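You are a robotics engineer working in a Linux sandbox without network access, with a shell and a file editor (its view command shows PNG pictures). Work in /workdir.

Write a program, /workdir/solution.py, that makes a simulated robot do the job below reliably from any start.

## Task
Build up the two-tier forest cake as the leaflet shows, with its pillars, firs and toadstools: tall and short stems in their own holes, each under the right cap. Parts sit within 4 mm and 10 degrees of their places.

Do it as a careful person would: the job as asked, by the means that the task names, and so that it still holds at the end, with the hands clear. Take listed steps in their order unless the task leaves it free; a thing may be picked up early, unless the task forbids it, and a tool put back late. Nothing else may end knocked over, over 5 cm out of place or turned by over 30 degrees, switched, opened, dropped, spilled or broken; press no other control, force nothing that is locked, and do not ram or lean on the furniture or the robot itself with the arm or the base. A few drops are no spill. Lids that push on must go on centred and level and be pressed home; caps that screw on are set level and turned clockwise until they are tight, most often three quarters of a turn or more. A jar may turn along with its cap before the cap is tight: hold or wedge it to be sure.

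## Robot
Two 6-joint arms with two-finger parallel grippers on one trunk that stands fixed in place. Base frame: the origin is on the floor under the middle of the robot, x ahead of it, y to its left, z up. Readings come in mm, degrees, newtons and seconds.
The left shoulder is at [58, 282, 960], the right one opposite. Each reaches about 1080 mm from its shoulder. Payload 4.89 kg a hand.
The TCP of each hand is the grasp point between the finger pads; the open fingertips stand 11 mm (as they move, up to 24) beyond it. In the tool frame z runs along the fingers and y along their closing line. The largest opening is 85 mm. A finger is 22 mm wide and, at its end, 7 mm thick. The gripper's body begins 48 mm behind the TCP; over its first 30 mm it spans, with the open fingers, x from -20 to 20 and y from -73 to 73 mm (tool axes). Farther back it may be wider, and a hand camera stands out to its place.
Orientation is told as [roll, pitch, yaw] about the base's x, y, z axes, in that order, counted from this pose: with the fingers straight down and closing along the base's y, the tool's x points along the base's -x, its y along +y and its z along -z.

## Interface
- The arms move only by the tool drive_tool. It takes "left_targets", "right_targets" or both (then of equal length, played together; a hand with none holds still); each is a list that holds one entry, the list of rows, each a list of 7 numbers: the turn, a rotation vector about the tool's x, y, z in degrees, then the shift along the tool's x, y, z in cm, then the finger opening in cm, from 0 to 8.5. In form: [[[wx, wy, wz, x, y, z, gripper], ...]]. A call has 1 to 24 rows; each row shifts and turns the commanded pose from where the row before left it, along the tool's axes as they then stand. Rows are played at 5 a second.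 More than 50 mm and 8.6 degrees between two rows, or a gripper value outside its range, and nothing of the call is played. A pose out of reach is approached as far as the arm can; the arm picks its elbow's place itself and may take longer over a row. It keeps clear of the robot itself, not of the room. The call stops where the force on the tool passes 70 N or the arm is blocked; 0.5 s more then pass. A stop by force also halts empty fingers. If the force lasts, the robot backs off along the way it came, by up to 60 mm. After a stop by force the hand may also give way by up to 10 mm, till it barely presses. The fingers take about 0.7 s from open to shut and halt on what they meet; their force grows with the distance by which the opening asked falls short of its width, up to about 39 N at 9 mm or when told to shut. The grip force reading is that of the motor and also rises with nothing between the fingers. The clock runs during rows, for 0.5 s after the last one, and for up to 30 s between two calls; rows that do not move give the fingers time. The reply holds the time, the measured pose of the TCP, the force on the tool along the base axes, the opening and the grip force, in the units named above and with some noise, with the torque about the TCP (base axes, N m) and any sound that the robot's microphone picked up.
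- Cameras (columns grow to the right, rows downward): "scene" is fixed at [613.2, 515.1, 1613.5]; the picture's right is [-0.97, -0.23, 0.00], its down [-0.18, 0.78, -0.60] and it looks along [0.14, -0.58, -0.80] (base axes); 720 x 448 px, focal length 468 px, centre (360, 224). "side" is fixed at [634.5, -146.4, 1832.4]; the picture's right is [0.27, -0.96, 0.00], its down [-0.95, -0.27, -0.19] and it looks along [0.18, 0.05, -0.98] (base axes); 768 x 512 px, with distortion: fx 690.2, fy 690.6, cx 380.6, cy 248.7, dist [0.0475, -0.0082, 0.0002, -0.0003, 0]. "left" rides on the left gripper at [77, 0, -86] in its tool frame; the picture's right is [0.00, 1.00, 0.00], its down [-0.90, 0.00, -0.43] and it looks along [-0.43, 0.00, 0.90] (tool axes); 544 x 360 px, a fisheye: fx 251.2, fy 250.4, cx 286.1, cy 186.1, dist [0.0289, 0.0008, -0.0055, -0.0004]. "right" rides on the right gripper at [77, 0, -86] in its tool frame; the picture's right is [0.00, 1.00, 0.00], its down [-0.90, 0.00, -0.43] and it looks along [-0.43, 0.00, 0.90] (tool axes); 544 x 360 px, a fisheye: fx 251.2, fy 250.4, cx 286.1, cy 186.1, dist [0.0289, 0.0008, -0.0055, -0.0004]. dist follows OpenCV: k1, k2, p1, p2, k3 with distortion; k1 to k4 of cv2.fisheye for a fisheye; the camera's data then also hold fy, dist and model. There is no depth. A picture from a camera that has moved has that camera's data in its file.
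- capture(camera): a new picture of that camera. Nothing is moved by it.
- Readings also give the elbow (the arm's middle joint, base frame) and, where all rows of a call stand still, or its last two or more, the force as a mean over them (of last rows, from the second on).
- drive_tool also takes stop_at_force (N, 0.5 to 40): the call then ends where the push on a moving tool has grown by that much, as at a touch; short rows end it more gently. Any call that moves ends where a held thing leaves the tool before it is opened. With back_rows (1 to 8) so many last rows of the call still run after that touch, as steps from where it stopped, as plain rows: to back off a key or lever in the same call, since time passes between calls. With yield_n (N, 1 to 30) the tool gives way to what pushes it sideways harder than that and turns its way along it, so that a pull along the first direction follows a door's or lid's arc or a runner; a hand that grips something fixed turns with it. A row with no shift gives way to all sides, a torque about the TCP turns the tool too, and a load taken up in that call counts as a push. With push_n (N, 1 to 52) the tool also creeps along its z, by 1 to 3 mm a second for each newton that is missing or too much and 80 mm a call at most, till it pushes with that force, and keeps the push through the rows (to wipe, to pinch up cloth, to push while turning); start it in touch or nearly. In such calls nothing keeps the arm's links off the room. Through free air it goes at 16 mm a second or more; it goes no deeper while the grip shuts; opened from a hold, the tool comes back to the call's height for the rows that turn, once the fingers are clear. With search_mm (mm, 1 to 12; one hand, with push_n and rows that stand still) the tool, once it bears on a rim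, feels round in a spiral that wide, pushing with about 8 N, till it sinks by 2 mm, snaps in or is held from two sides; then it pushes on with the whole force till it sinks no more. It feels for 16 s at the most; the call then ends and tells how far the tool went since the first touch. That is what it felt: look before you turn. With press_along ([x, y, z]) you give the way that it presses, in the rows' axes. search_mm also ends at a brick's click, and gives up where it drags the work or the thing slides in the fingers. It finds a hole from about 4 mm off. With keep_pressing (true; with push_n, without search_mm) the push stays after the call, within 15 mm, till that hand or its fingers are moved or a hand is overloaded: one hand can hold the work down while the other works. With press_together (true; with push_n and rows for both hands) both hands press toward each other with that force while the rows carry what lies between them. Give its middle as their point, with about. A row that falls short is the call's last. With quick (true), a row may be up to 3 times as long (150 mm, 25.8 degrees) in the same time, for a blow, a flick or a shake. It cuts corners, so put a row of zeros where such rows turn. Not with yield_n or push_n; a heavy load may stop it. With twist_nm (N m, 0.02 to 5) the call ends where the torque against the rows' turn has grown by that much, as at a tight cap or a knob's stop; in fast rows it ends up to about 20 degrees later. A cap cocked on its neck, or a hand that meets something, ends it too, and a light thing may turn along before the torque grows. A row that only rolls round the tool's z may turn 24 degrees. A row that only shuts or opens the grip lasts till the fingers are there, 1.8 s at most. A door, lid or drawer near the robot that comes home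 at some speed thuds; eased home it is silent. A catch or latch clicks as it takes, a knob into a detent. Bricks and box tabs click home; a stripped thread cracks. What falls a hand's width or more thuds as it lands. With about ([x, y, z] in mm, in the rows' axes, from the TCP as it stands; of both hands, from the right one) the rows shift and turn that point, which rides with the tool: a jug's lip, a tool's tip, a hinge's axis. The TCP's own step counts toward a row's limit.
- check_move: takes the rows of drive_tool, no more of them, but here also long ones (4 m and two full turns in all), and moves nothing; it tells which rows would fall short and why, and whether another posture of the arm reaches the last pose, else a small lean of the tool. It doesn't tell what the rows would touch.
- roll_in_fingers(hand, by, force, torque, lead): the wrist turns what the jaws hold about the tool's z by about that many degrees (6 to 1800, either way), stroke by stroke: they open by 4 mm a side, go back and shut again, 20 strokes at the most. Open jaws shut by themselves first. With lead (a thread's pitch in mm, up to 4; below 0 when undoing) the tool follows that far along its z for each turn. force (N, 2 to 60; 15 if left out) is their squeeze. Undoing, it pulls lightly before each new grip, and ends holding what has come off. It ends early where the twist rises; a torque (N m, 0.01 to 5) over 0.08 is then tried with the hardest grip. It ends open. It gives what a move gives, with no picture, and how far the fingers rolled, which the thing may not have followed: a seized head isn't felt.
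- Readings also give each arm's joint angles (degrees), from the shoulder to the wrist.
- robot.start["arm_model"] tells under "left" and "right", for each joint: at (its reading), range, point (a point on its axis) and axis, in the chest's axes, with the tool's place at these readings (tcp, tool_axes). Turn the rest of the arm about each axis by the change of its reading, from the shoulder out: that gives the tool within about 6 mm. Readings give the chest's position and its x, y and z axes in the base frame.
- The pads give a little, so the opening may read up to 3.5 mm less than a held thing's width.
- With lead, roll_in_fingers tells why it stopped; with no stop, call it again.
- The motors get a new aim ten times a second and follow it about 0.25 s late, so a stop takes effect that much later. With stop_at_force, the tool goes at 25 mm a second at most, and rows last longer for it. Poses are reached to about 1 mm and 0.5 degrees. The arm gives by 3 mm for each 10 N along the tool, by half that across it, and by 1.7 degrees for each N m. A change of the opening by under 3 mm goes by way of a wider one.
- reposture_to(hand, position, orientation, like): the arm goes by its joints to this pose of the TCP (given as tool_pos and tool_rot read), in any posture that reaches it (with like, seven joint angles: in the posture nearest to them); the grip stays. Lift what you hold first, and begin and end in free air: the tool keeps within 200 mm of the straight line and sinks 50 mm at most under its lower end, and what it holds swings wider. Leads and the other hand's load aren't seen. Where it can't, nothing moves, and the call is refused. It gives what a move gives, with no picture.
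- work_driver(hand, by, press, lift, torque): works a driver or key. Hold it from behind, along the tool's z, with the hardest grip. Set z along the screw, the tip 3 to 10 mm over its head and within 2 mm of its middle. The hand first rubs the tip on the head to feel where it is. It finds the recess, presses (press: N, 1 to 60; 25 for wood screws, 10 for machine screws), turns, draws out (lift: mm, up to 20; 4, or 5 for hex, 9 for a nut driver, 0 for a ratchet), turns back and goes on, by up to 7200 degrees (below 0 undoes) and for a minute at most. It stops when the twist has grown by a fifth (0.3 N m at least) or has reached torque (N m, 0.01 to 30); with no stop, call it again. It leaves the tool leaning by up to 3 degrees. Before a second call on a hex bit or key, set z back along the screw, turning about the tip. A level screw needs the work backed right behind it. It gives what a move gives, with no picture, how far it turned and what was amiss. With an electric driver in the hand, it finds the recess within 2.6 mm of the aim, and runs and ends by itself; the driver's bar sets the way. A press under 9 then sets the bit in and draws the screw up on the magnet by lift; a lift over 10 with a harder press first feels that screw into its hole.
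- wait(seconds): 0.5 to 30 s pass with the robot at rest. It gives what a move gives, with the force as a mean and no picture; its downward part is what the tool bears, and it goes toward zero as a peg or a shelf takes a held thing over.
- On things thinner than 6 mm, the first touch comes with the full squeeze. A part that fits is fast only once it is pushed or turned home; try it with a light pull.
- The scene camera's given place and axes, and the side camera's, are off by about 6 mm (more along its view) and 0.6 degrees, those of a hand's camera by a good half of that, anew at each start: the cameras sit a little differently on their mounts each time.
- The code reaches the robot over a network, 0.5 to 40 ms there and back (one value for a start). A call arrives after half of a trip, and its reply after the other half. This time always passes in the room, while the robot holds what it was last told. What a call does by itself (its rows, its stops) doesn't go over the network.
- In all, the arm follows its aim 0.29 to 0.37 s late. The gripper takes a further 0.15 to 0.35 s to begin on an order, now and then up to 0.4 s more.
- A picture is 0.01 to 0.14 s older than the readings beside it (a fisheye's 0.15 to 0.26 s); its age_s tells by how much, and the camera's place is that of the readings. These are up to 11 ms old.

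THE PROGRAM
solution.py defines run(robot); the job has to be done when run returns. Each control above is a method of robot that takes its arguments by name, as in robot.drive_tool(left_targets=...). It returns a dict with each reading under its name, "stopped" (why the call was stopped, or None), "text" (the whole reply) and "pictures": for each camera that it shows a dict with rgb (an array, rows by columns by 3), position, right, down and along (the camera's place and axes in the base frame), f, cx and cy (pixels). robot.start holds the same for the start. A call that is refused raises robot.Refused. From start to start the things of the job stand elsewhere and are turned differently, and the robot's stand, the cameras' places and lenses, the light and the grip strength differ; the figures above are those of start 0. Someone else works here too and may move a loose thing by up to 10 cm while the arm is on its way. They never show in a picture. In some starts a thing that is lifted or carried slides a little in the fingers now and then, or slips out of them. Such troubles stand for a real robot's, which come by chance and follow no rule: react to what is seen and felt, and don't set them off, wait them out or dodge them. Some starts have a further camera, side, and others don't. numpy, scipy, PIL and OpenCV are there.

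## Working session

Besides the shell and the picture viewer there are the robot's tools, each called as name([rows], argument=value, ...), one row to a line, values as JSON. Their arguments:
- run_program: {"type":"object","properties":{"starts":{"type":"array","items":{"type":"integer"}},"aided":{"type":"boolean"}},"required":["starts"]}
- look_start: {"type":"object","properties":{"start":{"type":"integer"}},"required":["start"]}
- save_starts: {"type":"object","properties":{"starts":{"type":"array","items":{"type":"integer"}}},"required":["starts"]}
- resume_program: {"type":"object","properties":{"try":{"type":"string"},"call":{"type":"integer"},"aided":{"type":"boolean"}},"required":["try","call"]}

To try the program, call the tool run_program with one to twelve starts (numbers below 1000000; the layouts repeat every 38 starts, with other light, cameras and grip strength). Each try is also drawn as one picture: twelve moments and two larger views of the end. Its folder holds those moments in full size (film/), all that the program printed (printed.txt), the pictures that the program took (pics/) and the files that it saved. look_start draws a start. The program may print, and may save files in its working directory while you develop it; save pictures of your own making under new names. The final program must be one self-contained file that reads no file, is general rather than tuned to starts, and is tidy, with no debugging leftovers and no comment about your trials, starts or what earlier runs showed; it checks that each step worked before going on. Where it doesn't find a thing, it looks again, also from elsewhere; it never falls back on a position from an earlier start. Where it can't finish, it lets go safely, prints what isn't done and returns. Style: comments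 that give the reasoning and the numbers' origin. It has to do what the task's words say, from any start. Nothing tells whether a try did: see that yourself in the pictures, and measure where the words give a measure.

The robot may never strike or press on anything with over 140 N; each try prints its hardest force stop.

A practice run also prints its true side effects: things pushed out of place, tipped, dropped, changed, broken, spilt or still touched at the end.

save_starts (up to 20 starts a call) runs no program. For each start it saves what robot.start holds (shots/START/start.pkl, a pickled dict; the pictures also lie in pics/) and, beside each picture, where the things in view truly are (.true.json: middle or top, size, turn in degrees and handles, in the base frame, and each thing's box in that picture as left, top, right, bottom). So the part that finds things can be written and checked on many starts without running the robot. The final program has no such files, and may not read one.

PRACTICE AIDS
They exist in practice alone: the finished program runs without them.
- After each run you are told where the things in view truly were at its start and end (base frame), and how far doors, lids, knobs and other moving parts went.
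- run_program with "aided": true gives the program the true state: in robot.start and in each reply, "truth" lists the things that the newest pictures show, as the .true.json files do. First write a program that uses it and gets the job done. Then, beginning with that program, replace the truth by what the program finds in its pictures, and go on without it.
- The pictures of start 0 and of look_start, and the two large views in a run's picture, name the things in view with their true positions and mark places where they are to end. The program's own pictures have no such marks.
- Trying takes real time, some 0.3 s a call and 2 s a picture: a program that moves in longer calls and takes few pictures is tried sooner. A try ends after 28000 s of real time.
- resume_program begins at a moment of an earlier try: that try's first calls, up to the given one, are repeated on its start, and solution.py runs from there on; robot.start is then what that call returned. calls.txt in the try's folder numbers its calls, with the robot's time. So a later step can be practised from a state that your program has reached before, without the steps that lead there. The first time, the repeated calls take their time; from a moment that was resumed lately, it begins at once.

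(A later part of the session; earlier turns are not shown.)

```bash
cd /workdir; cat src/p7_job.py
```

```text
# ---------------------------------------------------------------------------------------------
# The job
# ---------------------------------------------------------------------------------------------
TOUCH = 4.0         # N; well over the force readings' noise, and too little to shift the cake
PUSH = 12.0         # N, to press a part home
HOVER = 14.0        # a part waits so far over its hole while it is measured; it may have slid a little
# Where the survey looks on each side of the cake: ahead and aside of its middle, and from which
# azimuth and elevation.  Every spot of the table is then seen from at least three directions.
SURVEY = ((-130, 230, 180, 65), (60, 230, 60, 70), (-130, 400, 135, 60), (60, 400, 90, 60), (-30, 300, -100, 55))
RACK_KINDS, SLATE_KINDS = ("pillar", "tall", "short", "fir"), CAPS + ("tier",)


class Builder(Rig):
    """Finds the kit and builds it up."""

    def __init__(self, robot):
        super().__init__(robot)
        self.last_seen = None       # where a part went missing

    # Looking -----------------------------------------------------------------------------------
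    def spot(self, ahead, aside, z):
        return np.array([[self.bench.cake[0] + ahead, self.bench.cake[1] + aside, z]])

    def look_at(self, points, azimuth, elevation, distance=260.0):
        """A picture of a place, from the hand on its side of the cake if that can get there."""
        arm = self.arms[int(points[0, 1] + 100 * heading(azimuth)[1] < self.bench.cake[1])]
        try:
            return self.observe(arm, points, looking_from(azimuth, elevation), distance)
        except Trouble:
            return self.observe(self.other(arm), points, looking_from(azimuth, elevation), distance)

    def overview(self):
        """Finds the cake in a picture from each hand; if need be, the hands move on outward."""
        for ahead, aside in ((700.0, 190.0), (620.0, 420.0), (780.0, 300.0)):
            views = []
            for arm in self.arms:
                self.travel(arm, np.array([ahead, arm.sign * aside - 90.0, 1060.0]), tool_axes(0, 0, 0))
                views.append(self.shoot(arm))
                views[-1].retint(table_tint(views[-1]))
            middle = find_cake(views)
            if middle is not None:
                return middle
        raise Trouble("the cake is nowhere in sight")

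    def survey(self):
        """Finds the cake, calibrates the hand cameras on its holes, and finds the trays and the parts."""
        bench = self.bench
        bench.cake = np.append(self.overview(), 0.0)
        close, wide = [], []
        for arm in self.arms:
            for azimuth, elevation in ((180, 89), (180, 50), (90, 50), (20, 62)):
                cost = looking_from(arm.sign * azimuth, elevation)
                close.append((arm, self.observe(arm, self.spot(0, 0, CAKE_TOP + 1), cost, 215.0)))
            for ahead, aside, azimuth, elevation in SURVEY:
                cost = looking_from(arm.sign * azimuth, elevation)
                wide.append((arm, self.observe(arm, self.spot(ahead, arm.sign * aside, TABLE + 30), cost, 260.0)))
        pose, score = match_holes([view for _, view in close[:2] + close[4:6]], CAKE_HOLES, bench.cake, 16, np.arange(0.0, 360, 2))
        if score < 0.35:
            raise Trouble("the cake's holes are not where its board is")
        bench.cake, misfit = calibrate(pose, close)
        if misfit > 0.8:
            raise Trouble("the pictures of the cake's holes do not agree")
        for arm in self.arms:
            own = [view for owner, view in close + wide if owner is arm]
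            arm.tint = board_tint(own, bench)
            for view in own:
                view.remount(arm.mount)
                view.retint(arm.tint)
        self.take_stock([view for _, view in close + wide])

    def take_stock(self, views, around=None):
        """Brings the bench up to date with pictures: what is no longer there is struck off, and what is
        missing is looked for round a point, or else round its tray and then all over the table."""
        bench = self.bench
        self.locate_cake(views)
        for kind in TRAYS:
            tray = bench.trays.get(kind)
            if tray:
                tray = fit(tray, facing(views, tray.middle, 6), bench, leeway(2, 0, 0, 1))
            if not tray or tray.sight > 1.5:
                tray = tray if tray and tray.score > 0.3 else find_tray(kind, views, bench)
                bench.trays.update({kind: tray} if tray else {})
        covered = [bench.built.get(seat.under) for seat in bench.built]
        for part in bench.parts(covered):
            near = [view for view in views if norm(view.eye - part.middle) < 340]
            if Match(part, near, bench, [part]).sight > 1.2:
                bench.remove(part)
                found = confirm(part, near, bench)
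                if found:
                    bench.add(found)
        if around is not None:
            find_parts(STOCK, views, bench, around, (200, 200))
        else:
            for kind, kinds, half in (("rack", RACK_KINDS, (220, 220)), ("slate", SLATE_KINDS, (360, 220))):
                if kind in bench.trays:
                    find_parts(kinds, views, bench, bench.trays[kind].pose, half)
            find_parts(STOCK, views, bench, bench.cake, (280, 520))
        bench.surveyed = not bench.missing()

    def locate_cake(self, views):
        """Follows the cake, which slides easily, by its open holes.  Returns how many were seen."""
        bench = self.bench
        holes = [hole for hole, seat in zip(CAKE_HOLES, PILLARS + STEMS + FIRS) if seat not in bench.built]
        pose, count = relocate(bench.cake, holes, views, bench)
        bench.move_cake(pose)
        return count

    def search(self):
        """Looks for missing parts: round the place where one was last seen, then all over the table,
        and each time from other directions."""
        self.bench.surveyed = False
        for shift in (0, 60, 200):
            if self.last_seen is not None:
                place = np.append(self.last_seen[:2], self.bench.floor(self.last_seen[None])[0] + 15)
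                self.take_stock([self.look_at(place[None], shift + azimuth, 60, 230.0) for azimuth in (60, 180, 300)], place)
            if self.bench.missing():
                self.take_stock([self.look_at(self.spot(ahead, side * aside, TABLE + 30), side * (azimuth + shift), elevation)
                                 for side in (1, -1) for ahead, aside, azimuth, elevation in SURVEY + ((100, 90, 40, 70), (-150, 90, 160, 55))])
            if not self.bench.missing():
                return
        raise Stuck("cannot find " + ", ".join(self.bench.missing()))

    def inspect(self):
        """Looks at the cake from all round; a part that does not sit right counts as loose again."""
        views = [self.look_at(self.spot(*(50 * heading(azimuth))[:2], CAKE_TOP + 10), azimuth, 45, 215.0) for azimuth in (70, 150, 210, 290)]
        self.take_stock(views, self.bench.cake)

    # Taking ------------------------------------------------------------------------------------
    def recheck(self, part, views):
        """Fits a loose part anew; a lying one also end for end, as its two ends look much alike."""
        guesses = [part] + ([lying(part.kind, part.middle, unit(-part.axis * [1, 1, 0]), self.bench)] if 45 < part.lean < 135 else [])
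        self.bench.remove(part)
        self.last_seen = part.middle
        found = list(filter(None, (confirm(guess, views, self.bench) for guess in guesses)))
        part = max(found, key=lambda part: part.score) if found else None
        if not part or Match(part, views[-1:], self.bench).score < 0.15:
            raise Trouble(f"a {guesses[0].kind} is no longer where it was")
        self.bench.loose.append(part)
        return part

    def pick(self, part, plan):
        """Takes a part out of its place.  The last look comes just before the fingers go down."""
        bench, arm, grip = self.bench, plan.arm, plan.grip
        p, R = poses_for(grip.held, part, np.array(plan.azimuth))
        later = unit(p + R @ CAMERA + 60 * UP - part.middle)

        def cost(outward):
            """The part's flank, from a direction well apart from that of the last look."""
            return abs(angle_between(outward, later) - 55) + 40 * dot(outward, part.axis) ** 2 + 30 * np.maximum(0.6 - outward[:, 2], 0)

        self.open_to(arm, FULL_OPENING)
        views = [self.observe(arm, part.at(np.array([0.6, 0.8, 1.0]) * part.length), cost, 180.0, [part])]
        self.open_to(arm, grip.width + PLAY)
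        relief = bench.relief()
        self.travel(arm, p + UP * relief.lift(self.cloud(arm, p, R)), R, relief, descend=False)
        views.append(self.shoot(arm))
        part = self.recheck(part, views)

        # The azimuth that keeps the hand turned as it is, or one close by.
        closing = bearing(np.array(across(part.axis)) @ R[:, 1])
        azimuths = closing + np.arange(-15.0, 16.0, 5.0)
        costs = rate_poses(arm, grip, part, azimuths, bench, bench.relief([part])) + abs(azimuths - closing) / 10
        p, R = poses_for(grip.held, part, azimuths[costs.argmin()])
        if np.isinf(costs.min()) or angle_between(R[:, 2], arm.R[:, 2]) > 25:
            raise Trouble(f"the {part.kind} lies otherwise than it seemed, and needs another grip")
        above = np.append(p[:2], arm.p[2])
        arm.move(above, R)
        if arm.move(p, R, stop_at_force=TOUCH) and arm.p[2] > p[2] + 2:
            arm.move(above, R)
            bench.remove(part)
            raise Trouble(f"the fingers met something on their way to the {part.kind}")
        arm.settle(p, R)
        arm.set_grip(0.0)
        bench.remove(part)
        if not -4.5 < arm.opening - grip.width < 3.0:
            found = arm.opening
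            arm.set_grip(max(grip.width, found) + PLAY)
            arm.move(above, R)
            raise Trouble(f"the fingers shut to {found:.1f} mm on a {part.kind}")
        arm.held = part.moved(arm.R.T, -arm.R.T @ arm.p)
        arm.move(arm.p + UP * (bench.floor(part.foot[None])[0] - part.foot[2] + 8).clip(8), step=10.0)
        self.check_hold(arm)
        return part

    @staticmethod
    def open_to(arm, opening):
        """Sets the opening of an empty hand; the fingers get there during its next move."""
        arm.grip = opening
        arm.opening = max(arm.opening, opening)

    def check_hold(self, arm):
        if arm.held and arm.opening < 4.0:
            kind, self.last_seen, arm.held = arm.held.kind, arm.p, None
            raise Trouble(f"the {kind} has slipped out of the fingers")

    # Putting -----------------------------------------------------------------------------------
    def watch(self, arm, below, elevation, shun=None):
        """Pictures of a held part and of a point below it: from the other hand, which looks along the
        closing line, since the part slides across that; and from the holding hand."""
        part = arm.held.moved(arm.R, arm.p)

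        def cost(outward):
            level = unit(outward * [1, 1, 0])
            aside = np.degrees(np.arccos(abs(level @ arm.R[:, 1]).clip(0, 1)))
            repeat = 0 if shun is None else np.maximum(60 - angle_between(outward, shun), 0)
            return abs(90 - angle_between(outward, UP) - elevation) + 0.4 * abs(aside - 20) + repeat

        points = np.vstack([part.at(np.array([-1.0, 4.0, 9.0])), below])
        try:
            view = self.observe(self.other(arm), points, cost, 175.0)
        except Trouble:     # from where it rests, the other hand has more ways to come
            self.park(self.other(arm), make_room=False)
            view = self.observe(self.other(arm), points, cost, 175.0)
        return [view, self.shoot(arm)]

    def gauge(self, arm, views):
        """Measures how the part sits in the fingers.  They centre it along their closing line; across
        that it may have slid, and it may have swung about the line."""
        x, y, z = arm.R.T
        expected = arm.held.moved(arm.R, arm.p)
        spin = [2.0 * expected.axis] if isinstance(expected, Tier) else []
        fits = [fit(expected, views, self.bench, freedoms([2 * wide * x, 2 * wide * z, 0.4 * y],
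                                                          [4 * wide * y, 1.5 * np.cross(y, expected.axis), *spin])) for wide in (1, 2.5, 5)]
        part = max(fits, key=lambda part: part.score)
        if part.score < 0.2:
            raise Trouble(f"the {part.kind} cannot be made out in the fingers")
        arm.held = part.moved(arm.R.T, -arm.R.T @ arm.p)
        for view in views:
            view.load = part

    def gauge_pegs(self, arm):
        """Shows the tier's underside to the other hand, in free air in front of the cake."""
        R = turn(UP * wrap(180 - bearing(-arm.R[:, 2]))) @ arm.R if arm.R[2, 2] > -0.99 else arm.R
        self.travel(arm, np.array([self.bench.cake[0] - 190, arm.sign * 40, 1000.0]) - R @ arm.held.foot, R)
        views = self.watch(arm, np.zeros((0, 3)), -30)
        body = fit(arm.held.moved(arm.R, arm.p), views, self.bench, leeway(2, 3, 4))
        trials = [Tier(body.foot, body.axis, heading(angle)) for angle in np.arange(0.0, 90, 4)]
        tier = max(trials, key=lambda tier: Match(tier, views[:1], self.bench).scatter(leeway(0.5, 0.5, 0.3, 2), 0.8)[1])
        arm.held = tier.moved(arm.R.T, -arm.R.T @ arm.p)
        self.gauge(arm, views)

    def goal(self, seat, views=()):
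        """Where a seat's part has to go; pictures, if given, first correct what it goes into or onto."""
        bench = self.bench
        if seat.under or seat is TIER:
            for base in [seat.under] if seat.under else PILLARS:
                if views:
                    bench.built[base] = fit(bench.built[base], views, bench, leeway(1.0, 0.4, 1.0))
                    if bench.built[base].score < 0.12 and bench.built[base].sight > 0.5:
                        self.last_seen = bench.built.pop(base).middle
                        raise Trouble(f"the {base.kind} is not seen in its place")
        elif views and not self.locate_cake(views):
            if fit(Part("cake", [*bench.cake[:2], TABLE]), views, bench, leeway(0.5, 0.3, 0.1)).score < 0.1:
                raise Trouble("the cake is not seen in its place")
        if seat.under:
            stem = bench.built[seat.under]
            return Part(seat.kind, stem.at(stem.length - PIN), stem.axis)
        if seat is TIER:
            tops = np.array([bench.built[base].at(bench.built[base].length) for base in PILLARS])
            pose = fit_pose(bench.cake, np.array([base.mouth for base in PILLARS]) + [0, 0, 52.0], tops)[0]
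            return Tier(on_table(pose, seat.foot), UP, heading(pose[2]))
        return Part(seat.kind, on_table(bench.cake, seat.foot))

    def pose_over(self, arm, grip, goal, relief):
        """The best tool pose in which the held part is at its goal."""
        azimuths = np.arange(0.0, 360, 7.5)
        if isinstance(goal, Tier):
            R = poses_for(arm.held, goal, np.array(0.0))[1]
            azimuths = bearing(goal.spoke) - bearing(R @ arm.held.spoke) + np.arange(0.0, 360, 90)
        # The fingertips may end on the surface if the part has slid up: the last of the way it then drops.
        for short_of in (0.0, 2.0, 4.0):
            raised = goal.moved(np.eye(3), short_of * UP)
            costs = rate_poses(arm, grip._replace(held=arm.held), raised, azimuths, self.bench, relief)
            p, R = poses_for(arm.held, goal, azimuths)
            if np.isfinite(costs.min()):
                k = np.argmin(costs + 0.01 * abs(arm.joints(p, R)[0] - arm.joints(arm.p, arm.R)[0]).max(axis=1))
                return p[k], R[k]
        raise Trouble(f"there is no room for the hand at the {goal.kind}'s place")

    @staticmethod
    def aligned(arm, goal):
        """The tool pose nearest to the present one in which the held part is at its goal."""
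        R = swing(arm.R @ arm.held.axis, goal.axis) @ arm.R
        if isinstance(goal, Tier):
            R = turn(UP * wrap(bearing(goal.spoke) - bearing(R @ arm.held.spoke), 90)) @ R
        return goal.foot - R @ arm.held.foot, R

    def lower(self, arm, goal, depth, feel):
        """Lowers the held part by touch, and returns how far it is short of its goal."""
        def short_of():
            return (arm.p + arm.R @ arm.held.foot - goal.foot)[2]

        p, R = self.aligned(arm, goal)
        arm.move(np.append(p[:2], arm.p[2]), R)
        arm.settle(p + (depth + 3) * UP, R, 0.35)
        arm.move(p - 2.5 * UP, R, step=10.0, stop_at_force=TOUCH)
        if feel and short_of() > depth - 2.5:
            arm.follow([], rest=2, push_n=10.0, search_mm=4.0, press_along=(-UP @ arm.R).tolist())
        if short_of() < depth - 2.5:
            arm.move(arm.p - (short_of() + 3.5) * UP, step=10.0, stop_at_force=PUSH - TOUCH)
        self.check_hold(arm)
        return short_of()

    def put(self, arm, grip, aim, depth):
        """Puts the held part into a hole.  aim gives the goal, corrected by any pictures it is handed."""
        bench, goal, shun = self.bench, aim(), None
        if goal.kind == "tier":
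            self.gauge_pegs(arm)
        relief = bench.relief()
        p, R = self.pose_over(arm, grip, goal, relief)
        self.travel(arm, p + (depth + HOVER) * UP, R, relief)
        for attempt in range(5):
            self.check_hold(arm)
            views = self.watch(arm, goal.at(np.array([depth + 1.0])), 0 if goal.kind == "tier" else 15 if goal.kind in CAPS else 30, shun)
            self.gauge(arm, views)
            goal, before = aim(views), arm.R
            if angle_between(arm.R @ arm.held.axis, goal.axis) > 6:     # it has swung: straighten it, and look again
                p, R = self.pose_over(arm, grip, goal, relief)
                self.travel(arm, p + (depth + HOVER) * UP, R, relief)
                continue
            if self.lower(arm, goal, depth, attempt > 0) < min(depth / 2, 15.0):
                break
            arm.move(np.append(arm.p[:2], self.aligned(arm, goal)[0][2] + depth + HOVER), step=15.0)
            shun = unit(views[0].eye - goal.foot)
        else:
            raise Trouble(f"the {goal.kind} does not go into its place")
        self.let_go(arm, grip, goal)

    def let_go(self, arm, grip, goal):
        """Opens, rises clear, and looks at how the part has been left."""
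        bench, self.last_seen = self.bench, goal.middle
        arm.held = None
        arm.set_grip(max(arm.opening, grip.width) + PLAY - 2)
        tip = (arm.p + fingertip(arm.opening) * arm.R[:, 2])[2] - PAD_HALF * abs(arm.R[2, 0])
        arm.move(arm.p + UP * max(goal.rings()[..., 2].max() + 12 - tip, 20.0), step=15.0)
        part = confirm(goal, [self.shoot(arm), self.shoot(self.other(arm))], bench)
        if not part:
            raise Trouble(f"the {goal.kind} is not seen where it was put")
        bench.add(part)

    # Choosing ----------------------------------------------------------------------------------
    def choose(self, seats):
        """The first of the seats that a part can be brought to directly, that part and the plan; or
        None.  Like parts are shared out among like seats so that as many as possible have a plan."""
        for kind in dict.fromkeys(seat.kind for seat in seats):
            alike = [seat for seat in seats if seat.kind == kind]
            parts = [part for part in self.bench.loose if part.kind == kind]
            plans = [plan_grips(self.arms, part, [self.goal(seat) for seat in alike], self.bench) for part in parts]
            order = min(itertools.permutations(range(len(parts)), len(alike)),
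                        key=lambda order: sum(min(plans[n][k].cost, 500) * (1 + 0.01 * (k == 0)) for k, n in enumerate(order)))
            for k, n in enumerate(order):
                if plans[n][k].arm:
                    return alike[k], parts[n], plans[n][k]
        return None

    def advance(self, seats):
        """Builds in one more part."""
        choice = self.choose(seats)
        if not choice:
            raise Stuck("no grip has room for a " + seats[0].kind)
        seat, part, plan = choice
        self.pick(part, plan)
        self.bench.tried.add(seat)
        self.put(plan.arm, plan.grip, functools.partial(self.goal, seat), seat.depth)

    def build(self):
        self.survey()
        troubles, inspected = 0, None
        while troubles < 14:
            try:
                if self.bench.missing():
                    self.search()
                step = next((step for step in STEPS if any(seat not in self.bench.built for seat in step)), None)
                if step in ([TIER], None) and inspected != (step,):
                    inspected = (step,)
                    self.inspect()
                elif step is None:
                    return
                else:
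                    inspected = None
                    self.advance([seat for seat in step if seat not in self.bench.built])
            except Trouble as trouble:
                print("Trouble:", trouble)
                troubles += 1
                for arm in self.arms:
                    try:
                        self.check_hold(arm)
                    except Trouble as slip:
                        print("Trouble:", slip)
                    if arm.held:
                        raise Stuck("holding")
        raise Stuck("too many troubles")


def run(robot):
    builder = Builder(robot)
    try:
        builder.build()
    except (Trouble, Stuck) as reason:
        print("Stopped:", reason)
    for arm in builder.arms:
        builder.park(arm)
    print("Not done:", [seat.kind for seat in SEATS if seat not in builder.bench.built])
```

```bash
cd /workdir; cat dev/build.sh dev/rec.py dev/env.py dev/data.py dev/look.py dev/t5.py dev/smoke.py dev/fake.py; ls runs
```

```text
#!/bin/bash
# build.sh [extra files...] : concatenates the source parts
cd /workdir
python3 - "$@" <<'P'
import sys,glob
parts=[open(f).read().strip('\n') for f in sorted(glob.glob('src/p[0-9]*.py'))+sys.argv[1:]]
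open('solution.py','w').write('\n\n\n'.join(parts)+'\n')
P
python3 -c "import ast;ast.parse(open('solution.py').read())" && wc -l solution.py

# ---- development only -------------------------------------------------------------------------
import pickle as _pickle, traceback as _tb, time as _time
np.set_printoptions(precision=1,suppress=True,linewidth=200)
class Recorder:
    def __init__(s,robot):
        s._r=robot;s.start=robot.start;s.Refused=robot.Refused;s.log=[];s.clock=0
        _pickle.dump(robot.start,open('start.pk','wb'))
    def __getattr__(s,name):
        f=getattr(s._r,name)
        def call(**kw):
            r=f(**kw)
            q=dict(r);q['pictures']={c:{k:v for k,v in p.items() if k!='rgb'} for c,p in r.get('pictures',{}).items()}
            if name=='capture' and _B[0]: q['state']=_snap(_B[0])
            s.log.append((name,kw,q));s.clock=r.get('clock',s.clock)
            if r.get('stopped') and 'stop_at_force' not in kw or 'search_mm' in kw or 'sound' in r['text'].lower(): say('  !',[l[:110] for l in r['text'].split('\n') if not l.startswith(('left_','right_','chest','clock','truth','left joints','right joints'))][:3])
            return r
        return call
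_R=[None];_B=[None]
def _pt(p): return p and (p.kind,p.foot,p.axis,getattr(p,'spoke',None),p.score)
def _snap(b):
    B=b.bench
    return dict(cake=B.cake,trays={k:t.pose for k,t in B.trays.items()},loose=[_pt(p) for p in B.loose],built={SEATS.index(s):_pt(p) for s,p in B.built.items()},
        tried=[SEATS.index(s) for s in B.tried],arms=[(a.mount,a.tint,_pt(a.held),a.grip) for a in b.arms])
def say(*a): print(f'[{len(_R[0].log):4d} {_R[0].clock:5.0f}]',*a)
def _wrap(cls,name,before=None,after=None):
    f=getattr(cls,name)
    def g(self,*a,**k):
        c=before(self,*a,**k) if before else None
        r=f(self,*a,**k)
        if after: after(self,r,c,*a,**k)
        return r
    setattr(cls,name,g)
def _d(p): return f'{p.kind} {p.foot} lean {p.lean:.1f} sc {p.score:.2f}'
def _g(g): return f"tilt {np.degrees(np.arcsin(g.held.axis[0])):.0f} foot {g.held.foot} w {g.width:.1f}"
_wrap(Builder,'take_stock',None,lambda s,r,c,*a,**k:say('stock cake',s.bench.cake,'built',len(s.bench.built),'loose',len(s.bench.loose),'missing',dict(s.bench.missing()),'low',[(p.kind,round(float(p.score),2)) for p in s.bench.parts() if 0<p.score<.3]))
_wrap(Builder,'pick',lambda s,p,pl:say('PICK',_d(p),pl.arm.side,_g(pl.grip),f'cost {pl.cost:.0f}'),lambda s,r,c,p,pl:say(f'  picked d {r.middle-p.middle} sc {r.score:.2f} open {pl.arm.opening}'))
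_wrap(Builder,'gauge',lambda s,arm,v:arm.held,lambda s,r,c,arm,v:say(f'  gauge d {arm.held.foot-c.foot} ang {angle_between(arm.held.axis,c.axis):.1f} sc {v[0].load.score:.2f} sight {v[0].load.sight:.1f} eye {v[0].eye-v[0].load.foot}'))
_wrap(Builder,'locate_cake',lambda s,v:s.bench.cake,lambda s,r,c,v:say(f'  cake d {s.bench.cake-c} holes {r}') if norm(s.bench.cake-c)>.7 or not r else None)
_wrap(Builder,'lower',None,lambda s,r,c,arm,goal,depth,feel:say(f'  lower short {r:.1f} off {(arm.p+arm.R@arm.held.foot-goal.foot)[:2]} force {arm.force}'))
_wrap(Builder,'let_go',None,lambda s,r,c,arm,g,goal:say('  left',*[(f'd {p.middle-goal.middle} lean {p.lean:.1f} sc {p.score:.2f}','LOOSE'*(p in s.bench.loose)) for p in s.bench.parts() if p.kind==goal.kind and norm(p.middle-goal.middle)<15][0]))
_wrap(Builder,'__init__',None,lambda s,r,c,robot:_B.__setitem__(0,s))
_run=run
def run(robot):
    r=_R[0]=Recorder(robot)
    try: _run(r)
    except Exception: _tb.print_exc(file=__import__('sys').stdout)
    finally:
        _pickle.dump(r.log,open('log.pk','wb'));print('calls',len(r.log),'pics',sum(n=='capture' for n,_,_ in r.log),'cpu',round(_time.process_time()));print('\n'*2500)
"""exec's the source parts into one namespace, for offline work."""
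import sys,os,time;sys.path.insert(0,'/workdir/dev')
from common import load,save,pickle,glob,truth,json
for _f in sorted(glob.glob('/workdir/src/p[0-9]*.py')): exec(compile(open(_f).read(),_f,'exec'))
np.set_printoptions(precision=2,suppress=True,linewidth=200)
class Rb:
    def __init__(s,n): s.start=load(n)
def read_run(d):
    """start, and the log with pictures put back."""
    d=d if d.startswith('/') else '/workdir/runs/'+d
    st=pickle.load(open(d+'/start.pk','rb'));log=pickle.load(open(d+'/log.pk','rb'))
    fs=iter(sorted((f for f in glob.glob(d+'/pics/*.png') if '/000_' not in f),key=lambda f:int(os.path.basename(f).split('_')[0])))
    for n,kw,r in log:
        for c,p in r['pictures'].items():
            f=next(fs);assert f.endswith(c+'.png');p['rgb']=cv2.imread(f)[...,::-1].copy()
    return st,log
class Replay:
    class Refused(Exception): pass
    def __init__(s,d): s.start,s.log=read_run(d);s.k=0
    def __getattr__(s,name):
        def call(**kw):
            n,k,r=s.log[s.k];s.k+=1;assert n==name,(s.k,n,name);return r
        return call
def all_views(d):
    """A rig and (arm, view, call) for every capture of a run."""
    r=Replay(d);rig=Rig(r);out=[]
    for k,(n,kw,q) in enumerate(r.log,1):
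        if 'left_tool_pos' in q: [a.read(q) for a in rig.arms]
        if n=='capture':
            a=rig.arms[kw['camera']=='right'];v=View(q['pictures'][a.side]);v.hide_hand(a)
            v.hands=[(hand_boxes(b.opening)[:9 if b is a else None],b.p,b.R) for b in rig.arms];out.append((a,v,k))
    return r,rig,out
def sheet(ims,n):
    ims=list(ims);ims+=[ims[0]*0]*(-len(ims)%n)
    return np.vstack([np.hstack(ims[i:i+n]) for i in range(0,len(ims),n)])
if os.path.exists('/workdir/v/a.png'): os.remove('/workdir/v/a.png')
exec(open('/workdir/dev/env.py').read())
NAMES={'cake pillar':'pillar','small cake tier':'tier','tall toadstool stem':'tall','short toadstool stem':'short','red toadstool cap':'red','yellow toadstool cap':'yellow','brown toadstool cap':'brown'}
RUNS=sorted(os.path.basename(d) for d in glob.glob('/workdir/runs/00[89]_*'))
def dataset(d):
    r,rig,vs=all_views(d);s=int(d.split('start')[1]);T=truth(s)
    c=[t for t in T if t['name']=='forest cake'][0]
    shots=[(a,v) for a,v,_ in vs]
    rig.bench.cake,_=calibrate(np.array([*c['centre'][:2],c['yaw']]),shots[2:6]+shots[11:15])
    for a,v in shots: v.remount(a.mount)
    return rig,shots,[t for t in T if t['name'] in NAMES]
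def crop(v,P,half=45,scale=3,draw=()):
    c=v.project(P);M=np.array([[scale,0,(half-c[0])*scale],[0,scale,(half-c[1])*scale]])
    im=cv2.warpAffine(v.picture['rgb'],M,(2*half*scale,)*2,flags=cv2.INTER_CUBIC)
    for px,col in draw:
        for u in px: 
            u=(M@[*u,1]).round().astype(int)
            if 0<=u[0]<len(im) and 0<=u[1]<len(im): cv2.circle(im,tuple(map(int,u)),0 if scale<4 else 1,col,-1)
    return im
def board_tint(views,B):
    L=[]
    for v in views:
        pts=np.array([*B.cake[:2],BOARD_TOP])+heading(np.arange(0,360,3))*140;px=v.project(pts);L+=list(v.sample(v.log,px)[v.shows(px)&~B.hidden(v.eye,pts)])
    return np.median(L,axis=0)-[-.3,-.05,-.37]
def full(d):
    rig,shots,T=dataset(d)
    for a in rig.arms:
        vs=[v for b,v in shots if b is a];t=board_tint(vs,rig.bench)
        for v in vs: v.tint=t
    return rig,[v for _,v in shots],T
def nearest(P,T):
    c=[(norm(P.middle-t['centre']),k) for k,t in enumerate(T) if NAMES[t['name']]==P.kind]
    return T[min(c)[1]] if c else None
def overlay(P,v,B,half=32,scale=4,others=()):
    dr=[]
    for Q,col in ((P,(0,255,255)),)+tuple((o,(255,0,255)) for o in others):
        pts,_=Q.edges(v.eye);ok=~B.hidden(v.eye,pts,[P,Q])&~v.behind_hands(pts);dr.append((v.project(pts[ok]),col))
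    im=crop(v,P.middle,half,scale);im=np.clip(im*(170/max(np.percentile(im,90),60)),0,255).astype(np.uint8);c=v.project(P.middle)
    for px,col in dr:
        for u in ((px-c+half)*scale).round().astype(int):
            if 0<=u.min() and u.max()<len(im)-1: im[u[1]:u[1]+1,u[0]:u[0]+2]=col
    return im
exec(open('/workdir/dev/data.py').read())
def mk(t):
    if t is None: return None
    p=Part(*t[:3]) if t[3] is None else Tier(*t[1:4]);p.score=t[4];return p
class Run:
    def __init__(s,d):
        s.d='/workdir/runs/'+d;s.start=pickle.load(open(s.d+'/start.pk','rb'));s.log=pickle.load(open(s.d+'/log.pk','rb'));s.Refused=Exception
        s.caps=[k for k,(n,_,_) in enumerate(s.log,1) if n=='capture']
        fs=sorted((f for f in glob.glob(s.d+'/pics/*.png') if '/000_' not in f),key=lambda f:int(os.path.basename(f).split('_')[0]));s.files=dict(zip(s.caps,fs))
    def before(s,k,n=2): return [c for c in s.caps if c<=k][-n:]
    def rig(s,k):
        k=s.before(k,1)[0];b=Builder(s);st=s.log[k-1][2]['state'];B=b.bench
        B.cake=st['cake'];B.trays={n:Tray(n,p) for n,p in st['trays'].items()};B.loose=[mk(t) for t in st['loose']];B.built={SEATS[i]:mk(t) for i,t in st['built'].items()};B.tried={SEATS[i] for i in st['tried']};B.surveyed=True
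        for a,(m,t,h,g) in zip(b.arms,st['arms']): a.mount,a.tint,a.held,a.grip=m,t,mk(h),g
        q=[q for _,_,q in s.log[:k] if 'left_tool_pos' in q][-1];[a.read(q) for a in b.arms];return b
    def view(s,k,like=None):
        b=s.rig(k);n,kw,q=s.log[k-1];i=int(kw['camera']=='right');a=b.arms[i];c=(like or b).arms[i]
        v=View(dict(q['pictures'][a.side],rgb=cv2.imread(s.files[k])[...,::-1].copy()),c.mount,c.tint);v.hide_hand(a);v.side=a.side;v.k=k
        v.hands=[(hand_boxes(x.opening)[:9 if x is a else None],x.p,x.R) for x in b.arms];return v
    def views(s,k,n=2): return [s.view(c) for c in s.before(k,n)]
    def truth(s,k): return s.log[s.before(k,1)[0]-1][2].get('truth',[])
    def text(s,k): return [l for l in s.log[k-1][2]['text'].split('\n') if not l.startswith(('chest','truth'))]
def bright(im): return np.clip(im*(190/max(np.percentile(im,95),60)),0,255).astype(np.uint8)
def calls(r,a,b):
    for k in range(a,b+1):
        n,kw,q=r.log[k-1]
        if n=='capture': print(k,'capture',kw['camera']);continue
        s='left' if 'left_targets' in kw else 'right';rows=np.array(kw[s+'_targets'][0])
        print(k,s[0],len(rows),f'g{rows[-1,6]*10:.0f}',*[f'{x}={y}' for x,y in kw.items() if 'targ' not in x],q['clock'],q[s+'_tool_pos'],q[s+'_tool_rot'],q[s+'_force'],q[s+'_opening'],*[l[:130] for l in r.text(k) if not l.startswith(('left_','right_','left joints','right joints','clock'))])
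exec(open('/workdir/dev/data.py').read())
# planning through whole jobs on detected layouts
def detect(d):
    f=f'/workdir/v/det_{d}.pk'
    if not os.path.exists(f):
        rig,views,T=full(d);B=rig.bench
        for k in TRAYS: B.trays[k]=find_tray(k,views,B)
        find_parts(('pillar','tall','short','fir'),views,B,B.trays['rack'].pose,(220,220))
        find_parts(CAPS+('tier',),views,B,B.trays['slate'].pose+[80,0,0],(300,220))
        pickle.dump((B.cake,{k:t.pose for k,t in B.trays.items()},[(p.kind,p.foot,p.axis) for p in B.loose]),open(f,'wb'))
    c,t,l=pickle.load(open(f,'rb'));rig=Rig(Rb(int(d.split('start')[1])));B=rig.bench
    B.cake=c;B.trays={k:Tray(k,p) for k,p in t.items()};B.loose=[Part(*x) for x in l];B.surveyed=True
    return rig
def desc(g):
    h=g.held;s=min(GRIP_HEIGHTS[h.kind],key=lambda s:min(norm(h.at(s)-[x,0,fingertip(g.width)-b]) for x,b in PAD_SPOTS))
    return f"{np.degrees(np.arcsin(h.axis[0])):.0f}"+(f"@{s:.0f}" if s!=GRIP_HEIGHTS[h.kind][0] else '')
def plan_all(rig):
    B=rig.bench;out=[]
    for step in STEPS:
        for seat in step:
            seats=[s for s in step if s.kind==seat.kind and s not in B.built];parts=[p for p in B.loose if p.kind==seat.kind]
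            goals=[Part(s.kind,on_table(B.cake,s.foot)) for s in seats]
            P=[plan_grips(rig.arms,p,goals,B) for p in parts]
            best=min(itertools.permutations(range(len(parts)),len(seats)),key=lambda o:sum(min(P[i][k].cost,200) for k,i in enumerate(o)))
            pl=P[best[0]][0];p=parts[best[0]]
            if pl.arm:
                if pl.cost>17: out.append(f"{seat.kind[:2]}{'L' if p.lean>45 else ''}:{pl.arm.side[0]}{desc(pl.grip)}/{pl.cost:.0f}")
            else:
                rel=B.relief([p]);ok=lambda q:{a.side[0]:sorted({desc(g) for g in grips(p.kind) if rate_poses(a,g,q,AZIMUTHS,B,rel).min()<99})[:12] for a in rig.arms}
                out.append(f"\n **{seat.kind} {p.foot.round()} {p.axis.round(1)} -> {goals[0].foot.round()} take {ok(p)} leave {ok(goals[0])}\n".replace("'",""))
            B.loose.remove(p);B.built[seat]=goals[0]
    return ' '.join(out)
for d in sys.argv[1:] or RUNS:
    rig=detect(d);t0=time.time();print(d,rig.bench.cake,plan_all(rig),round(time.time()-t0))
exec(open('/workdir/dev/t5.py').read().split('for d in sys')[0]);exec(open('/workdir/dev/fake.py').read())
class F2(Fake):
    def capture(s,camera):
        p,R=s.pose[camera];pic=dict(s.start['pictures'][camera]);A=R@CAMERA_AXES
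        pic.update(position=p+R@CAMERA,right=A[:,0],down=A[:,1],along=A[:,2]);s.pics=getattr(s,'pics',0)+1
        return dict(s.state,stopped=None,text='',pictures={camera:pic})
    def drive_tool(s,**kw):
        r=Fake.drive_tool(s,**kw)
        for a in('left','right'):
            if r[a+'_opening']==0: r[a+'_opening']=s.width
        return r
_fit=fit
def fit(thing,views,bench,ways,without=()):
    m=Match(thing,views,bench,[thing,*without]);t=thing.moved(np.eye(3),np.zeros(3));t.score=.5;t.sight=m.sight;return t
def confirm(part,views,bench,without=()):
    t=fit(part,views,bench,None);return t
_M=Match
class Match(_M):
    def __init__(s,*a): _M.__init__(s,*a);s.score=.5
def relocate(pose,holes,views,bench): return pose,3
for d in sys.argv[1:]:
    rig=detect(d);f=F2(int(d.split('start')[1]));b=Builder(f);b.bench=rig.bench
    for a in b.arms: a.tint=np.array([5.,5,5])
    b.survey=lambda:None
    pk=b.pick
    def pick(part,plan): f.width=plan.grip.width;print(part.kind,plan.arm.side,desc(plan.grip),f.n,f.rows,round(time.process_time()));return pk(part,plan)
    b.pick=pick
    w=b.watch
    def watch(arm,*a):
        v=w(arm,*a);o=v[0].eye-(arm.p+arm.R@arm.held.foot);print('    observer dist',round(norm(o)),'el',round(90-angle_between(o,UP)),'aside',round(np.degrees(np.arccos(abs(unit(o*[1,1,0])@arm.R[:,1])))));return v
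    b.watch=watch
    b.build();print(f.n,f.rows,f.pics)
"""A kinematic stand-in for the robot: moves are exact, pictures are those of the start."""
class Fake:
    class Refused(Exception): pass
    def __init__(s,n):
        s.start=load(n);s.state={k:v for k,v in s.start.items() if k.startswith(('left_','right_'))};s.n=0;s.rows=0
        s.pose={a:[np.array(s.start[a+'_tool_pos'],float),tool_axes(*s.start[a+'_tool_rot'])] for a in ('left','right')}
    def drive_tool(s,left_targets=None,right_targets=None,**kw):
        s.n+=1
        for a,t in (('left',left_targets),('right',right_targets)):
            if t is None: continue
            p,R=s.pose[a];assert len(t[0])<=24
            for r in t[0]:
                assert norm(np.array(r[3:6]))<=5 and norm(np.array(r[:3]))<=8.6,r
                p=p+R@r[3:6]*10;R=R@turn(r[:3]);s.state[a+'_opening']=r[6]*10;s.rows+=1
            s.pose[a]=[p,R];s.state[a+'_tool_pos']=p
            s.state[a+'_tool_rot']=Rotation.from_matrix(R@np.diag([-1.,1,-1])).as_euler('xyz',degrees=True)
        return dict(s.state,stopped=None,text='',pictures={})
    def capture(s,camera):
        print('  capture',camera,s.state[camera+'_tool_pos'],s.state[camera+'_tool_rot'],s.n,s.rows,round(time.process_time(),1))
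        return dict(s.state,stopped=None,text='',pictures=s.start['pictures'])
003_start0
004_start0
005_start34
006_start34
007_start34
008_start2
008_start22
008_start30
009_start15
009_start19
009_start26
009_start32
009_start37
009_start6
010_start2
010_start22
010_start6
```

```bash
cd /workdir; ls runs/010_start22 runs/010_start22/film | head -40; grep -v '^$' runs/010_start22/printed.txt | cut -c1-170 | head -130
```

```text
runs/010_start22:
calls.txt
film
film.png
log.pk
pics
printed.txt
solution.py
start.pk

runs/010_start22/film:
00_0s.png
01_40s.png
02_79s.png
03_134s.png
04_190s.png
05_268s.png
06_332s.png
07_463s.png
08_641s.png
09_788s.png
10_924s.png
11_1056s.png
[  60    84] stock cake [ 813.1 -134.7  269.9] built 0 loose 20 missing {} low []
[  60    84] PICK pillar [937.5  74.6 744. ] lean 0.3 sc 0.52 right tilt -30 foot [49.   0.  98.1] w 16.0 cost 8
[  75   117]   picked d [-1.  -0.5  0.4] sc 0.64 open 15.9
[  84   129]   gauge d [-2.3 -0.   1.2] ang 0.3 sc 0.55 sight 1.5 eye [-40.2 139.2 102.1]
[  91   138]   lower short 0.5 off [0.5 0.7] force [-0.5  0.8  7.6]
[  97   143]   left d [ 0.7  0.8 -0.1] lean 0.3 sc 0.52 
[  97   143] PICK pillar [954.7 172.7 744. ] lean 0.5 sc 0.59 left tilt -30 foot [ 45.    0.  102.1] w 16.0 cost 13
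[ 110   162]   picked d [ 0.1  0.1 -0.1] sc 0.66 open 15.9
[ 120   178]   gauge d [ 0.4  0.8 -1.8] ang 0.3 sc 0.50 sight 1.5 eye [ -99.3 -104.    96.6]
[ 127   187]   lower short 1.1 off [-0.1  0.3] force [-1.4  0.3  7.3]
[ 133   192]   left d [-0.6  1.3 -0.4] lean 0.6 sc 0.54 
[ 133   192] PICK pillar [963.4 221.9 744.2] lean 0.5 sc 0.46 left tilt -30 foot [49.   0.  98.1] w 16.0 cost 8
Trouble: the left arm was held up on its way: None
[ 137   199] PICK pillar [963.4 221.9 744.2] lean 0.5 sc 0.46 left tilt -30 foot [49.   0.  98.1] w 16.0 cost 8
Trouble: the left arm was held up on its way: None
[ 138   202] PICK pillar [963.4 221.9 744.2] lean 0.5 sc 0.46 left tilt -30 foot [49.   0.  98.1] w 16.0 cost 8
[ 151   215]   picked d [-0.6  0.3  0.1] sc 0.63 open 15.6
[ 159   224]   gauge d [-1.1  0.8 -0.8] ang 1.6 sc 0.51 sight 1.5 eye [ -74.1 -124.3   93.7]
[ 166   232]   lower short 1.5 off [-0.3 -0.4] force [ 0.6 -0.6  0.9]
[ 172   237]   left d [-1.1  1.  -0.4] lean 0.6 sc 0.55 
[ 172   237] PICK pillar [945.8 125.3 744.3] lean 0.7 sc 0.50 left tilt -30 foot [49.   0.  98.1] w 16.0 cost 8
[ 186   254]   picked d [ 0.8 -1.1  0.1] sc 0.67 open 16.0
[ 195   263]   gauge d [ 0.5 -0.  -0.9] ang 0.4 sc 0.48 sight 1.4 eye [-141.8  -38.2   93.3]
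[ 195   263]   cake d [-0.8 -0.2 -0.2] holes 9
[ 202   272]   lower short 0.6 off [-0.2 -0.3] force [-0.1  0.1  6.4]
[ 208   277]   left d [0.5 1.2 0. ] lean 2.7 sc 0.53 
[ 208   277] PICK short [798.5 149.5 756.3] lean 0.7 sc 0.48 left tilt -10 foot [ 0.3  0.  41.9] w 14.0 cost 8
[ 222   295]   picked d [0.5 0.2 0.5] sc 0.59 open 15.4
[ 231   308]   gauge d [ 0.5 -0.  -1.4] ang 1.3 sc 0.56 sight 1.2 eye [-115.7 -217.   110.1]
[ 231   308]   cake d [ 0.8  0.5 -0.1] holes 6
[ 238   315]   lower short 1.9 off [-0.2 -0.3] force [ 0.7 -0.2  1.1]
[ 244   320]   left d [ 1.2 -1.6  0.2] lean 0.6 sc 0.50 
[ 244   320] PICK short [738.6 309.4 740. ] lean 0.8 sc 0.34 left tilt 0 foot [ 0.   0.  38.3] w 14.0 cost 8
Trouble: the fingers shut to 0.1 mm on a short
[ 269   353]   cake d [0. 0. 0.] holes 0
[ 269   353] stock cake [ 813.5 -134.5  269.9] built 5 loose 15 missing {} low []
[ 269   353] PICK short [790.2 100.1 756.1] lean 0.2 sc 0.45 left tilt 0 foot [ 0.   0.  38.3] w 14.0 cost 8
Trouble: the short lies otherwise than it seemed, and needs another grip
[ 275   362] PICK short [791.4 100.3 756.1] lean 1.3 sc 0.62 left tilt 0 foot [ 0.   0.  38.3] w 14.0 cost 8
[ 289   380]   picked d [-0.5  0.6  0.6] sc 0.59 open 15.7
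[ 299   398]   gauge d [-1.2  0.3  0. ] ang 1.9 sc 0.31 sight 0.6 eye [ 111.4 -619.6  -77.9]
[ 299   398]   cake d [-1.5 -0.1  0.1] holes 6
[ 306   409]   lower short 0.6 off [ 1.  -0.7] force [ 4.6 -2.   4. ]
[ 312   414]   left d [ 2.2  0.6 -0.4] lean 1.2 sc 0.47 
[ 312   414] PICK short [741.3 314.3 750.4] lean 93.4 sc 0.37 left tilt -60 foot [20.6  0.  37. ] w 12.8 cost 31
[ 326   432]   picked d [-0.8  0.1  0.8] sc 0.48 open 12.2
[ 337   454]   gauge d [-0.9  0.7  1.7] ang 2.4 sc 0.49 sight 1.5 eye [  -2.1 -145.3   94.3]
[ 337   454]   cake d [ 1.2  0.2 -0. ] holes 6
[ 344   461]   lower short 1.4 off [-0.4 -0.3] force [ 1.  -0.8  1.4]
[ 350   466]   left d [-0.4  0.6  0.5] lean 0.8 sc 0.55 
[ 350   466] PICK tall [855.7 190.4 756.6] lean 1.2 sc 0.56 left tilt -20 foot [12.3  0.  47.1] w 15.0 cost 6
[ 364   482]   picked d [ 1.5  1.2 -0.1] sc 0.62 open 16.3
[ 372   490]   gauge d [-0.5  0.2 -0.3] ang 0.4 sc 0.47 sight 1.1 eye [ -88.4 -156.7  120. ]
[ 379   496]   lower short 0.7 off [0.1 0.5] force [-3.1 -1.2  7.2]
[ 385   502]   left d [0.2 0.2 0.3] lean 0.6 sc 0.48 
[ 385   502] PICK tall [815.3  61.5 740.2] lean 0.7 sc 0.51 right tilt 20 foot [-12.3   0.   51.1] w 15.0 cost 8
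[ 402   526]   picked d [-0.9 -0.3  0.2] sc 0.63 open 15.9
[ 411   538]   gauge d [-0.2  1.  -0.9] ang 2.3 sc 0.48 sight 0.8 eye [-146.6    0.3  101.9]
[ 418   546]   lower short 1.2 off [ 0.2 -0.2] force [0.5 0.3 1.1]
[ 424   551]   left d [-0.8 -0.3  0.3] lean 1.0 sc 0.52 
[ 424   551] PICK brown [ 788.3 -480.7  748.1] lean 2.3 sc 0.75 right tilt -20 foot [ 8.9  0.  25.9] w 34.6 cost 12
[ 438   567]   picked d [-0.3  0.4 -0. ] sc 0.71 open 34.9
[ 448   585]   gauge d [ 0.2 -0.  -1.3] ang 0.9 sc 0.63 sight 1.2 eye [ 71.1 257.4  71.3]
[ 455   592]   lower short 1.3 off [0.1 0.1] force [-0.2  0.1  0.1]
[ 461   596]   left d [ 0.1  0.4 -0. ] lean 3.8 sc 0.64 
[ 461   596] PICK yellow [ 741.9 -523.4  748.2] lean 2.8 sc 0.77 right tilt 0 foot [ 0.   0.  24.9] w 30.5 cost 9
[ 475   613]   picked d [-0.1 -0.   0.4] sc 0.79 open 30.5
[ 483   625]   gauge d [-0.6  0.4  0.5] ang 4.8 sc 0.72 sight 1.2 eye [-143.9  142.1   93.3]
[ 489   631]   lower short 0.4 off [ 0.3 -0.6] force [-0.9  0.9  6.1]
[ 495   636]   left d [ 1.2 -0.5 -0.1] lean 6.6 sc 0.80 
[ 495   636] PICK brown [ 659.  -398.7  747.4] lean 4.0 sc 0.74 right tilt 0 foot [ 4.   0.  24.5] w 34.6 cost 9
Trouble: the brown lies otherwise than it seemed, and needs another grip
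[ 501   645] PICK brown [ 659.  -399.3  748.1] lean 2.8 sc 0.77 right tilt 0 foot [-4.   0.  24.5] w 34.6 cost 9
Trouble: a brown is no longer where it was
[ 518   674]   cake d [-1.2  0.2 -0.2] holes 5
[ 518   674] stock cake [ 812.3 -134.9  269.8] built 11 loose 9 missing {} low []
[ 518   674] PICK brown [ 659.  -398.6  747.9] lean 0.9 sc 0.76 right tilt 0 foot [ 0.   0.  24.9] w 34.9 cost 10
[ 532   690]   picked d [-0.3  0.6 -0.1] sc 0.73 open 34.9
[ 540   701]   gauge d [ 1.  -0.1 -1.4] ang 1.0 sc 0.76 sight 1.2 eye [ 47.6 167.   47.2]
[ 547   708]   lower short -0.2 off [0.5 0.2] force [-1.1 -0.8  8.7]
[ 553   713]   left d [-0.4  0.3  0. ] lean 3.7 sc 0.64 
[ 553   713] PICK red [ 742.4 -360.4  747.6] lean 2.4 sc 0.48 right tilt 0 foot [-6.   0.  25.6] w 41.5 cost 11
[ 563   728]   picked d [-0.3 -0.6  0.4] sc 0.56 open 41.1
[ 574   747]   gauge d [ 1.4 -0.3 -0.6] ang 5.7 sc 0.62 sight 1.3 eye [  0.9 171.   45.4]
[ 582   753]   gauge d [ 0.5 -0.1  0.1] ang 1.6 sc 0.61 sight 1.2 eye [  0.2 172.4  48.5]
[ 589   759]   lower short 0.0 off [-0.2  0.4] force [-1.8  0.8  5. ]
[ 595   765]   left d [-0.1 -0.2 -0.7] lean 2.6 sc 0.66 
[ 595   765] PICK yellow [ 702.3 -444.7  748.8] lean 1.6 sc 0.87 right tilt 0 foot [-4.   0.  24.9] w 30.5 cost 9
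Trouble: the yellow lies otherwise than it seemed, and needs another grip
[ 601   772] PICK yellow [ 701.8 -445.1  748.3] lean 2.2 sc 0.82 right tilt 0 foot [ 0.   0.  25.3] w 30.8 cost 10
Trouble: the yellow lies otherwise than it seemed, and needs another grip
[ 607   779] PICK yellow [ 702.1 -445.3  748.2] lean 2.2 sc 0.84 right tilt 0 foot [-6.   0.  26.9] w 30.5 cost 11
[ 621   796]   picked d [-0.   0.4  0.7] sc 0.87 open 31.1
[ 629   805]   gauge d [ 0.5 -0.3  0.9] ang 0.3 sc 0.72 sight 1.3 eye [ -1.1 215.5  58.5]
[ 636   812]   lower short -0.2 off [0.3 0.7] force [-0.3 -0.9  5.1]
[ 642   817]   left d [-0.3 -0.4 -0.7] lean 6.0 sc 0.71 
[ 642   817] PICK fir [841.3 314.3 739.4] lean 0.7 sc 0.55 left tilt -20 foot [15.8  0.  56.2] w 24.3 cost 9
Trouble: a fir is no longer where it was
[ 659   848]   cake d [0. 0. 0.] holes 0
[ 659   848] stock cake [ 812.3 -134.9  269.8] built 14 loose 6 missing {} low []
[ 659   848] PICK fir [906.2 181.6 755.8] lean 1.1 sc 0.46 left tilt 20 foot [-15.8   0.   56.2] w 24.3 cost 9
[ 663   859]   ! stopped in row 10 (left hand): the held thing left the tool; the commanded pose is now the measured one ["left joints allow a turn about the tool's z of:
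Trouble: the left arm was held up on its way: stopped in row 10 (left hand): the held thing left the tool; the commanded pose is now the measured one
[ 663   859] PICK fir [906.2 181.6 755.8] lean 1.1 sc 0.46 left tilt 20 foot [-15.8   0.   56.2] w 24.3 cost 9
[ 677   878]   picked d [ 1.   0.4 -0.3] sc 0.56 open 25.3
[ 687   894]   gauge d [-1.8 -0.2  0.6] ang 1.0 sc 0.47 sight 1.3 eye [-184.6  -44.8  195.4]
[ 694   901]   lower short -1.5 off [1.  0.2] force [-2.2  0.7  5.5]
[ 700   906]   left d [-3.3 -2.1 -0.2] lean 1.1 sc 0.38 LOOSE
[ 700   906] PICK fir [849.1 -15.7 743.6] lean 1.1 sc 0.38 left tilt 20 foot [-15.8   0.   56.2] w 24.3 cost 10
[ 716   933]   picked d [ 4.   1.1 -0.3] sc 0.49 open 24.8
[ 725   944]   gauge d [-2.4  0.1 -0.6] ang 3.1 sc 0.41 sight 1.2 eye [-210.1  -56.9  161.3]
[ 731   950]   lower short 11.5 off [-0.7 -0.7] force [-0.1 -1.2  1.4]
[ 737   955]   gauge d [ 0.4 -0.2  0.9] ang 0.9 sc 0.43 sight 1.1 eye [-147.8   47.8  154.9]
[ 744   962]   lower short -0.9 off [ 0.1 -0.1] force [-2.3  0.6  8.1]
[ 750   967]   left d [-0.9 -0.1 -0.4] lean 2.1 sc 0.44 
[ 750   967] PICK fir [790.  370.6 760.5] lean 100.4 sc 0.49 left tilt -60 foot [33.9  0.  41.9] w 24.3 cost 42
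Trouble: the fingers shut to 28.3 mm on a fir
[ 775  1003]   cake d [0. 0. 0.] holes 0
[ 775  1003] stock cake [ 813.  -134.3  270.2] built 15 loose 5 missing {} low []
[ 775  1003] PICK fir [790.8 371.2 760.9] lean 100.9 sc 0.51 left tilt 70 foot [-43.3   0.   35.1] w 24.3 cost 45
[ 789  1023]   picked d [-0.8  0.8  0.1] sc 0.49 open 27.2
[ 801  1044]   gauge d [-2.2 -3.1 -3.6] ang 6.2 sc 0.39 sight 1.7 eye [-102.2 -102.   105.4]
Trouble: there is no room for the hand at the fir's place
Stopped: holding
Not done: ['fir', 'fir', 'fir', 'tier', 'red']
calls 805 pics 154 cpu 66
```

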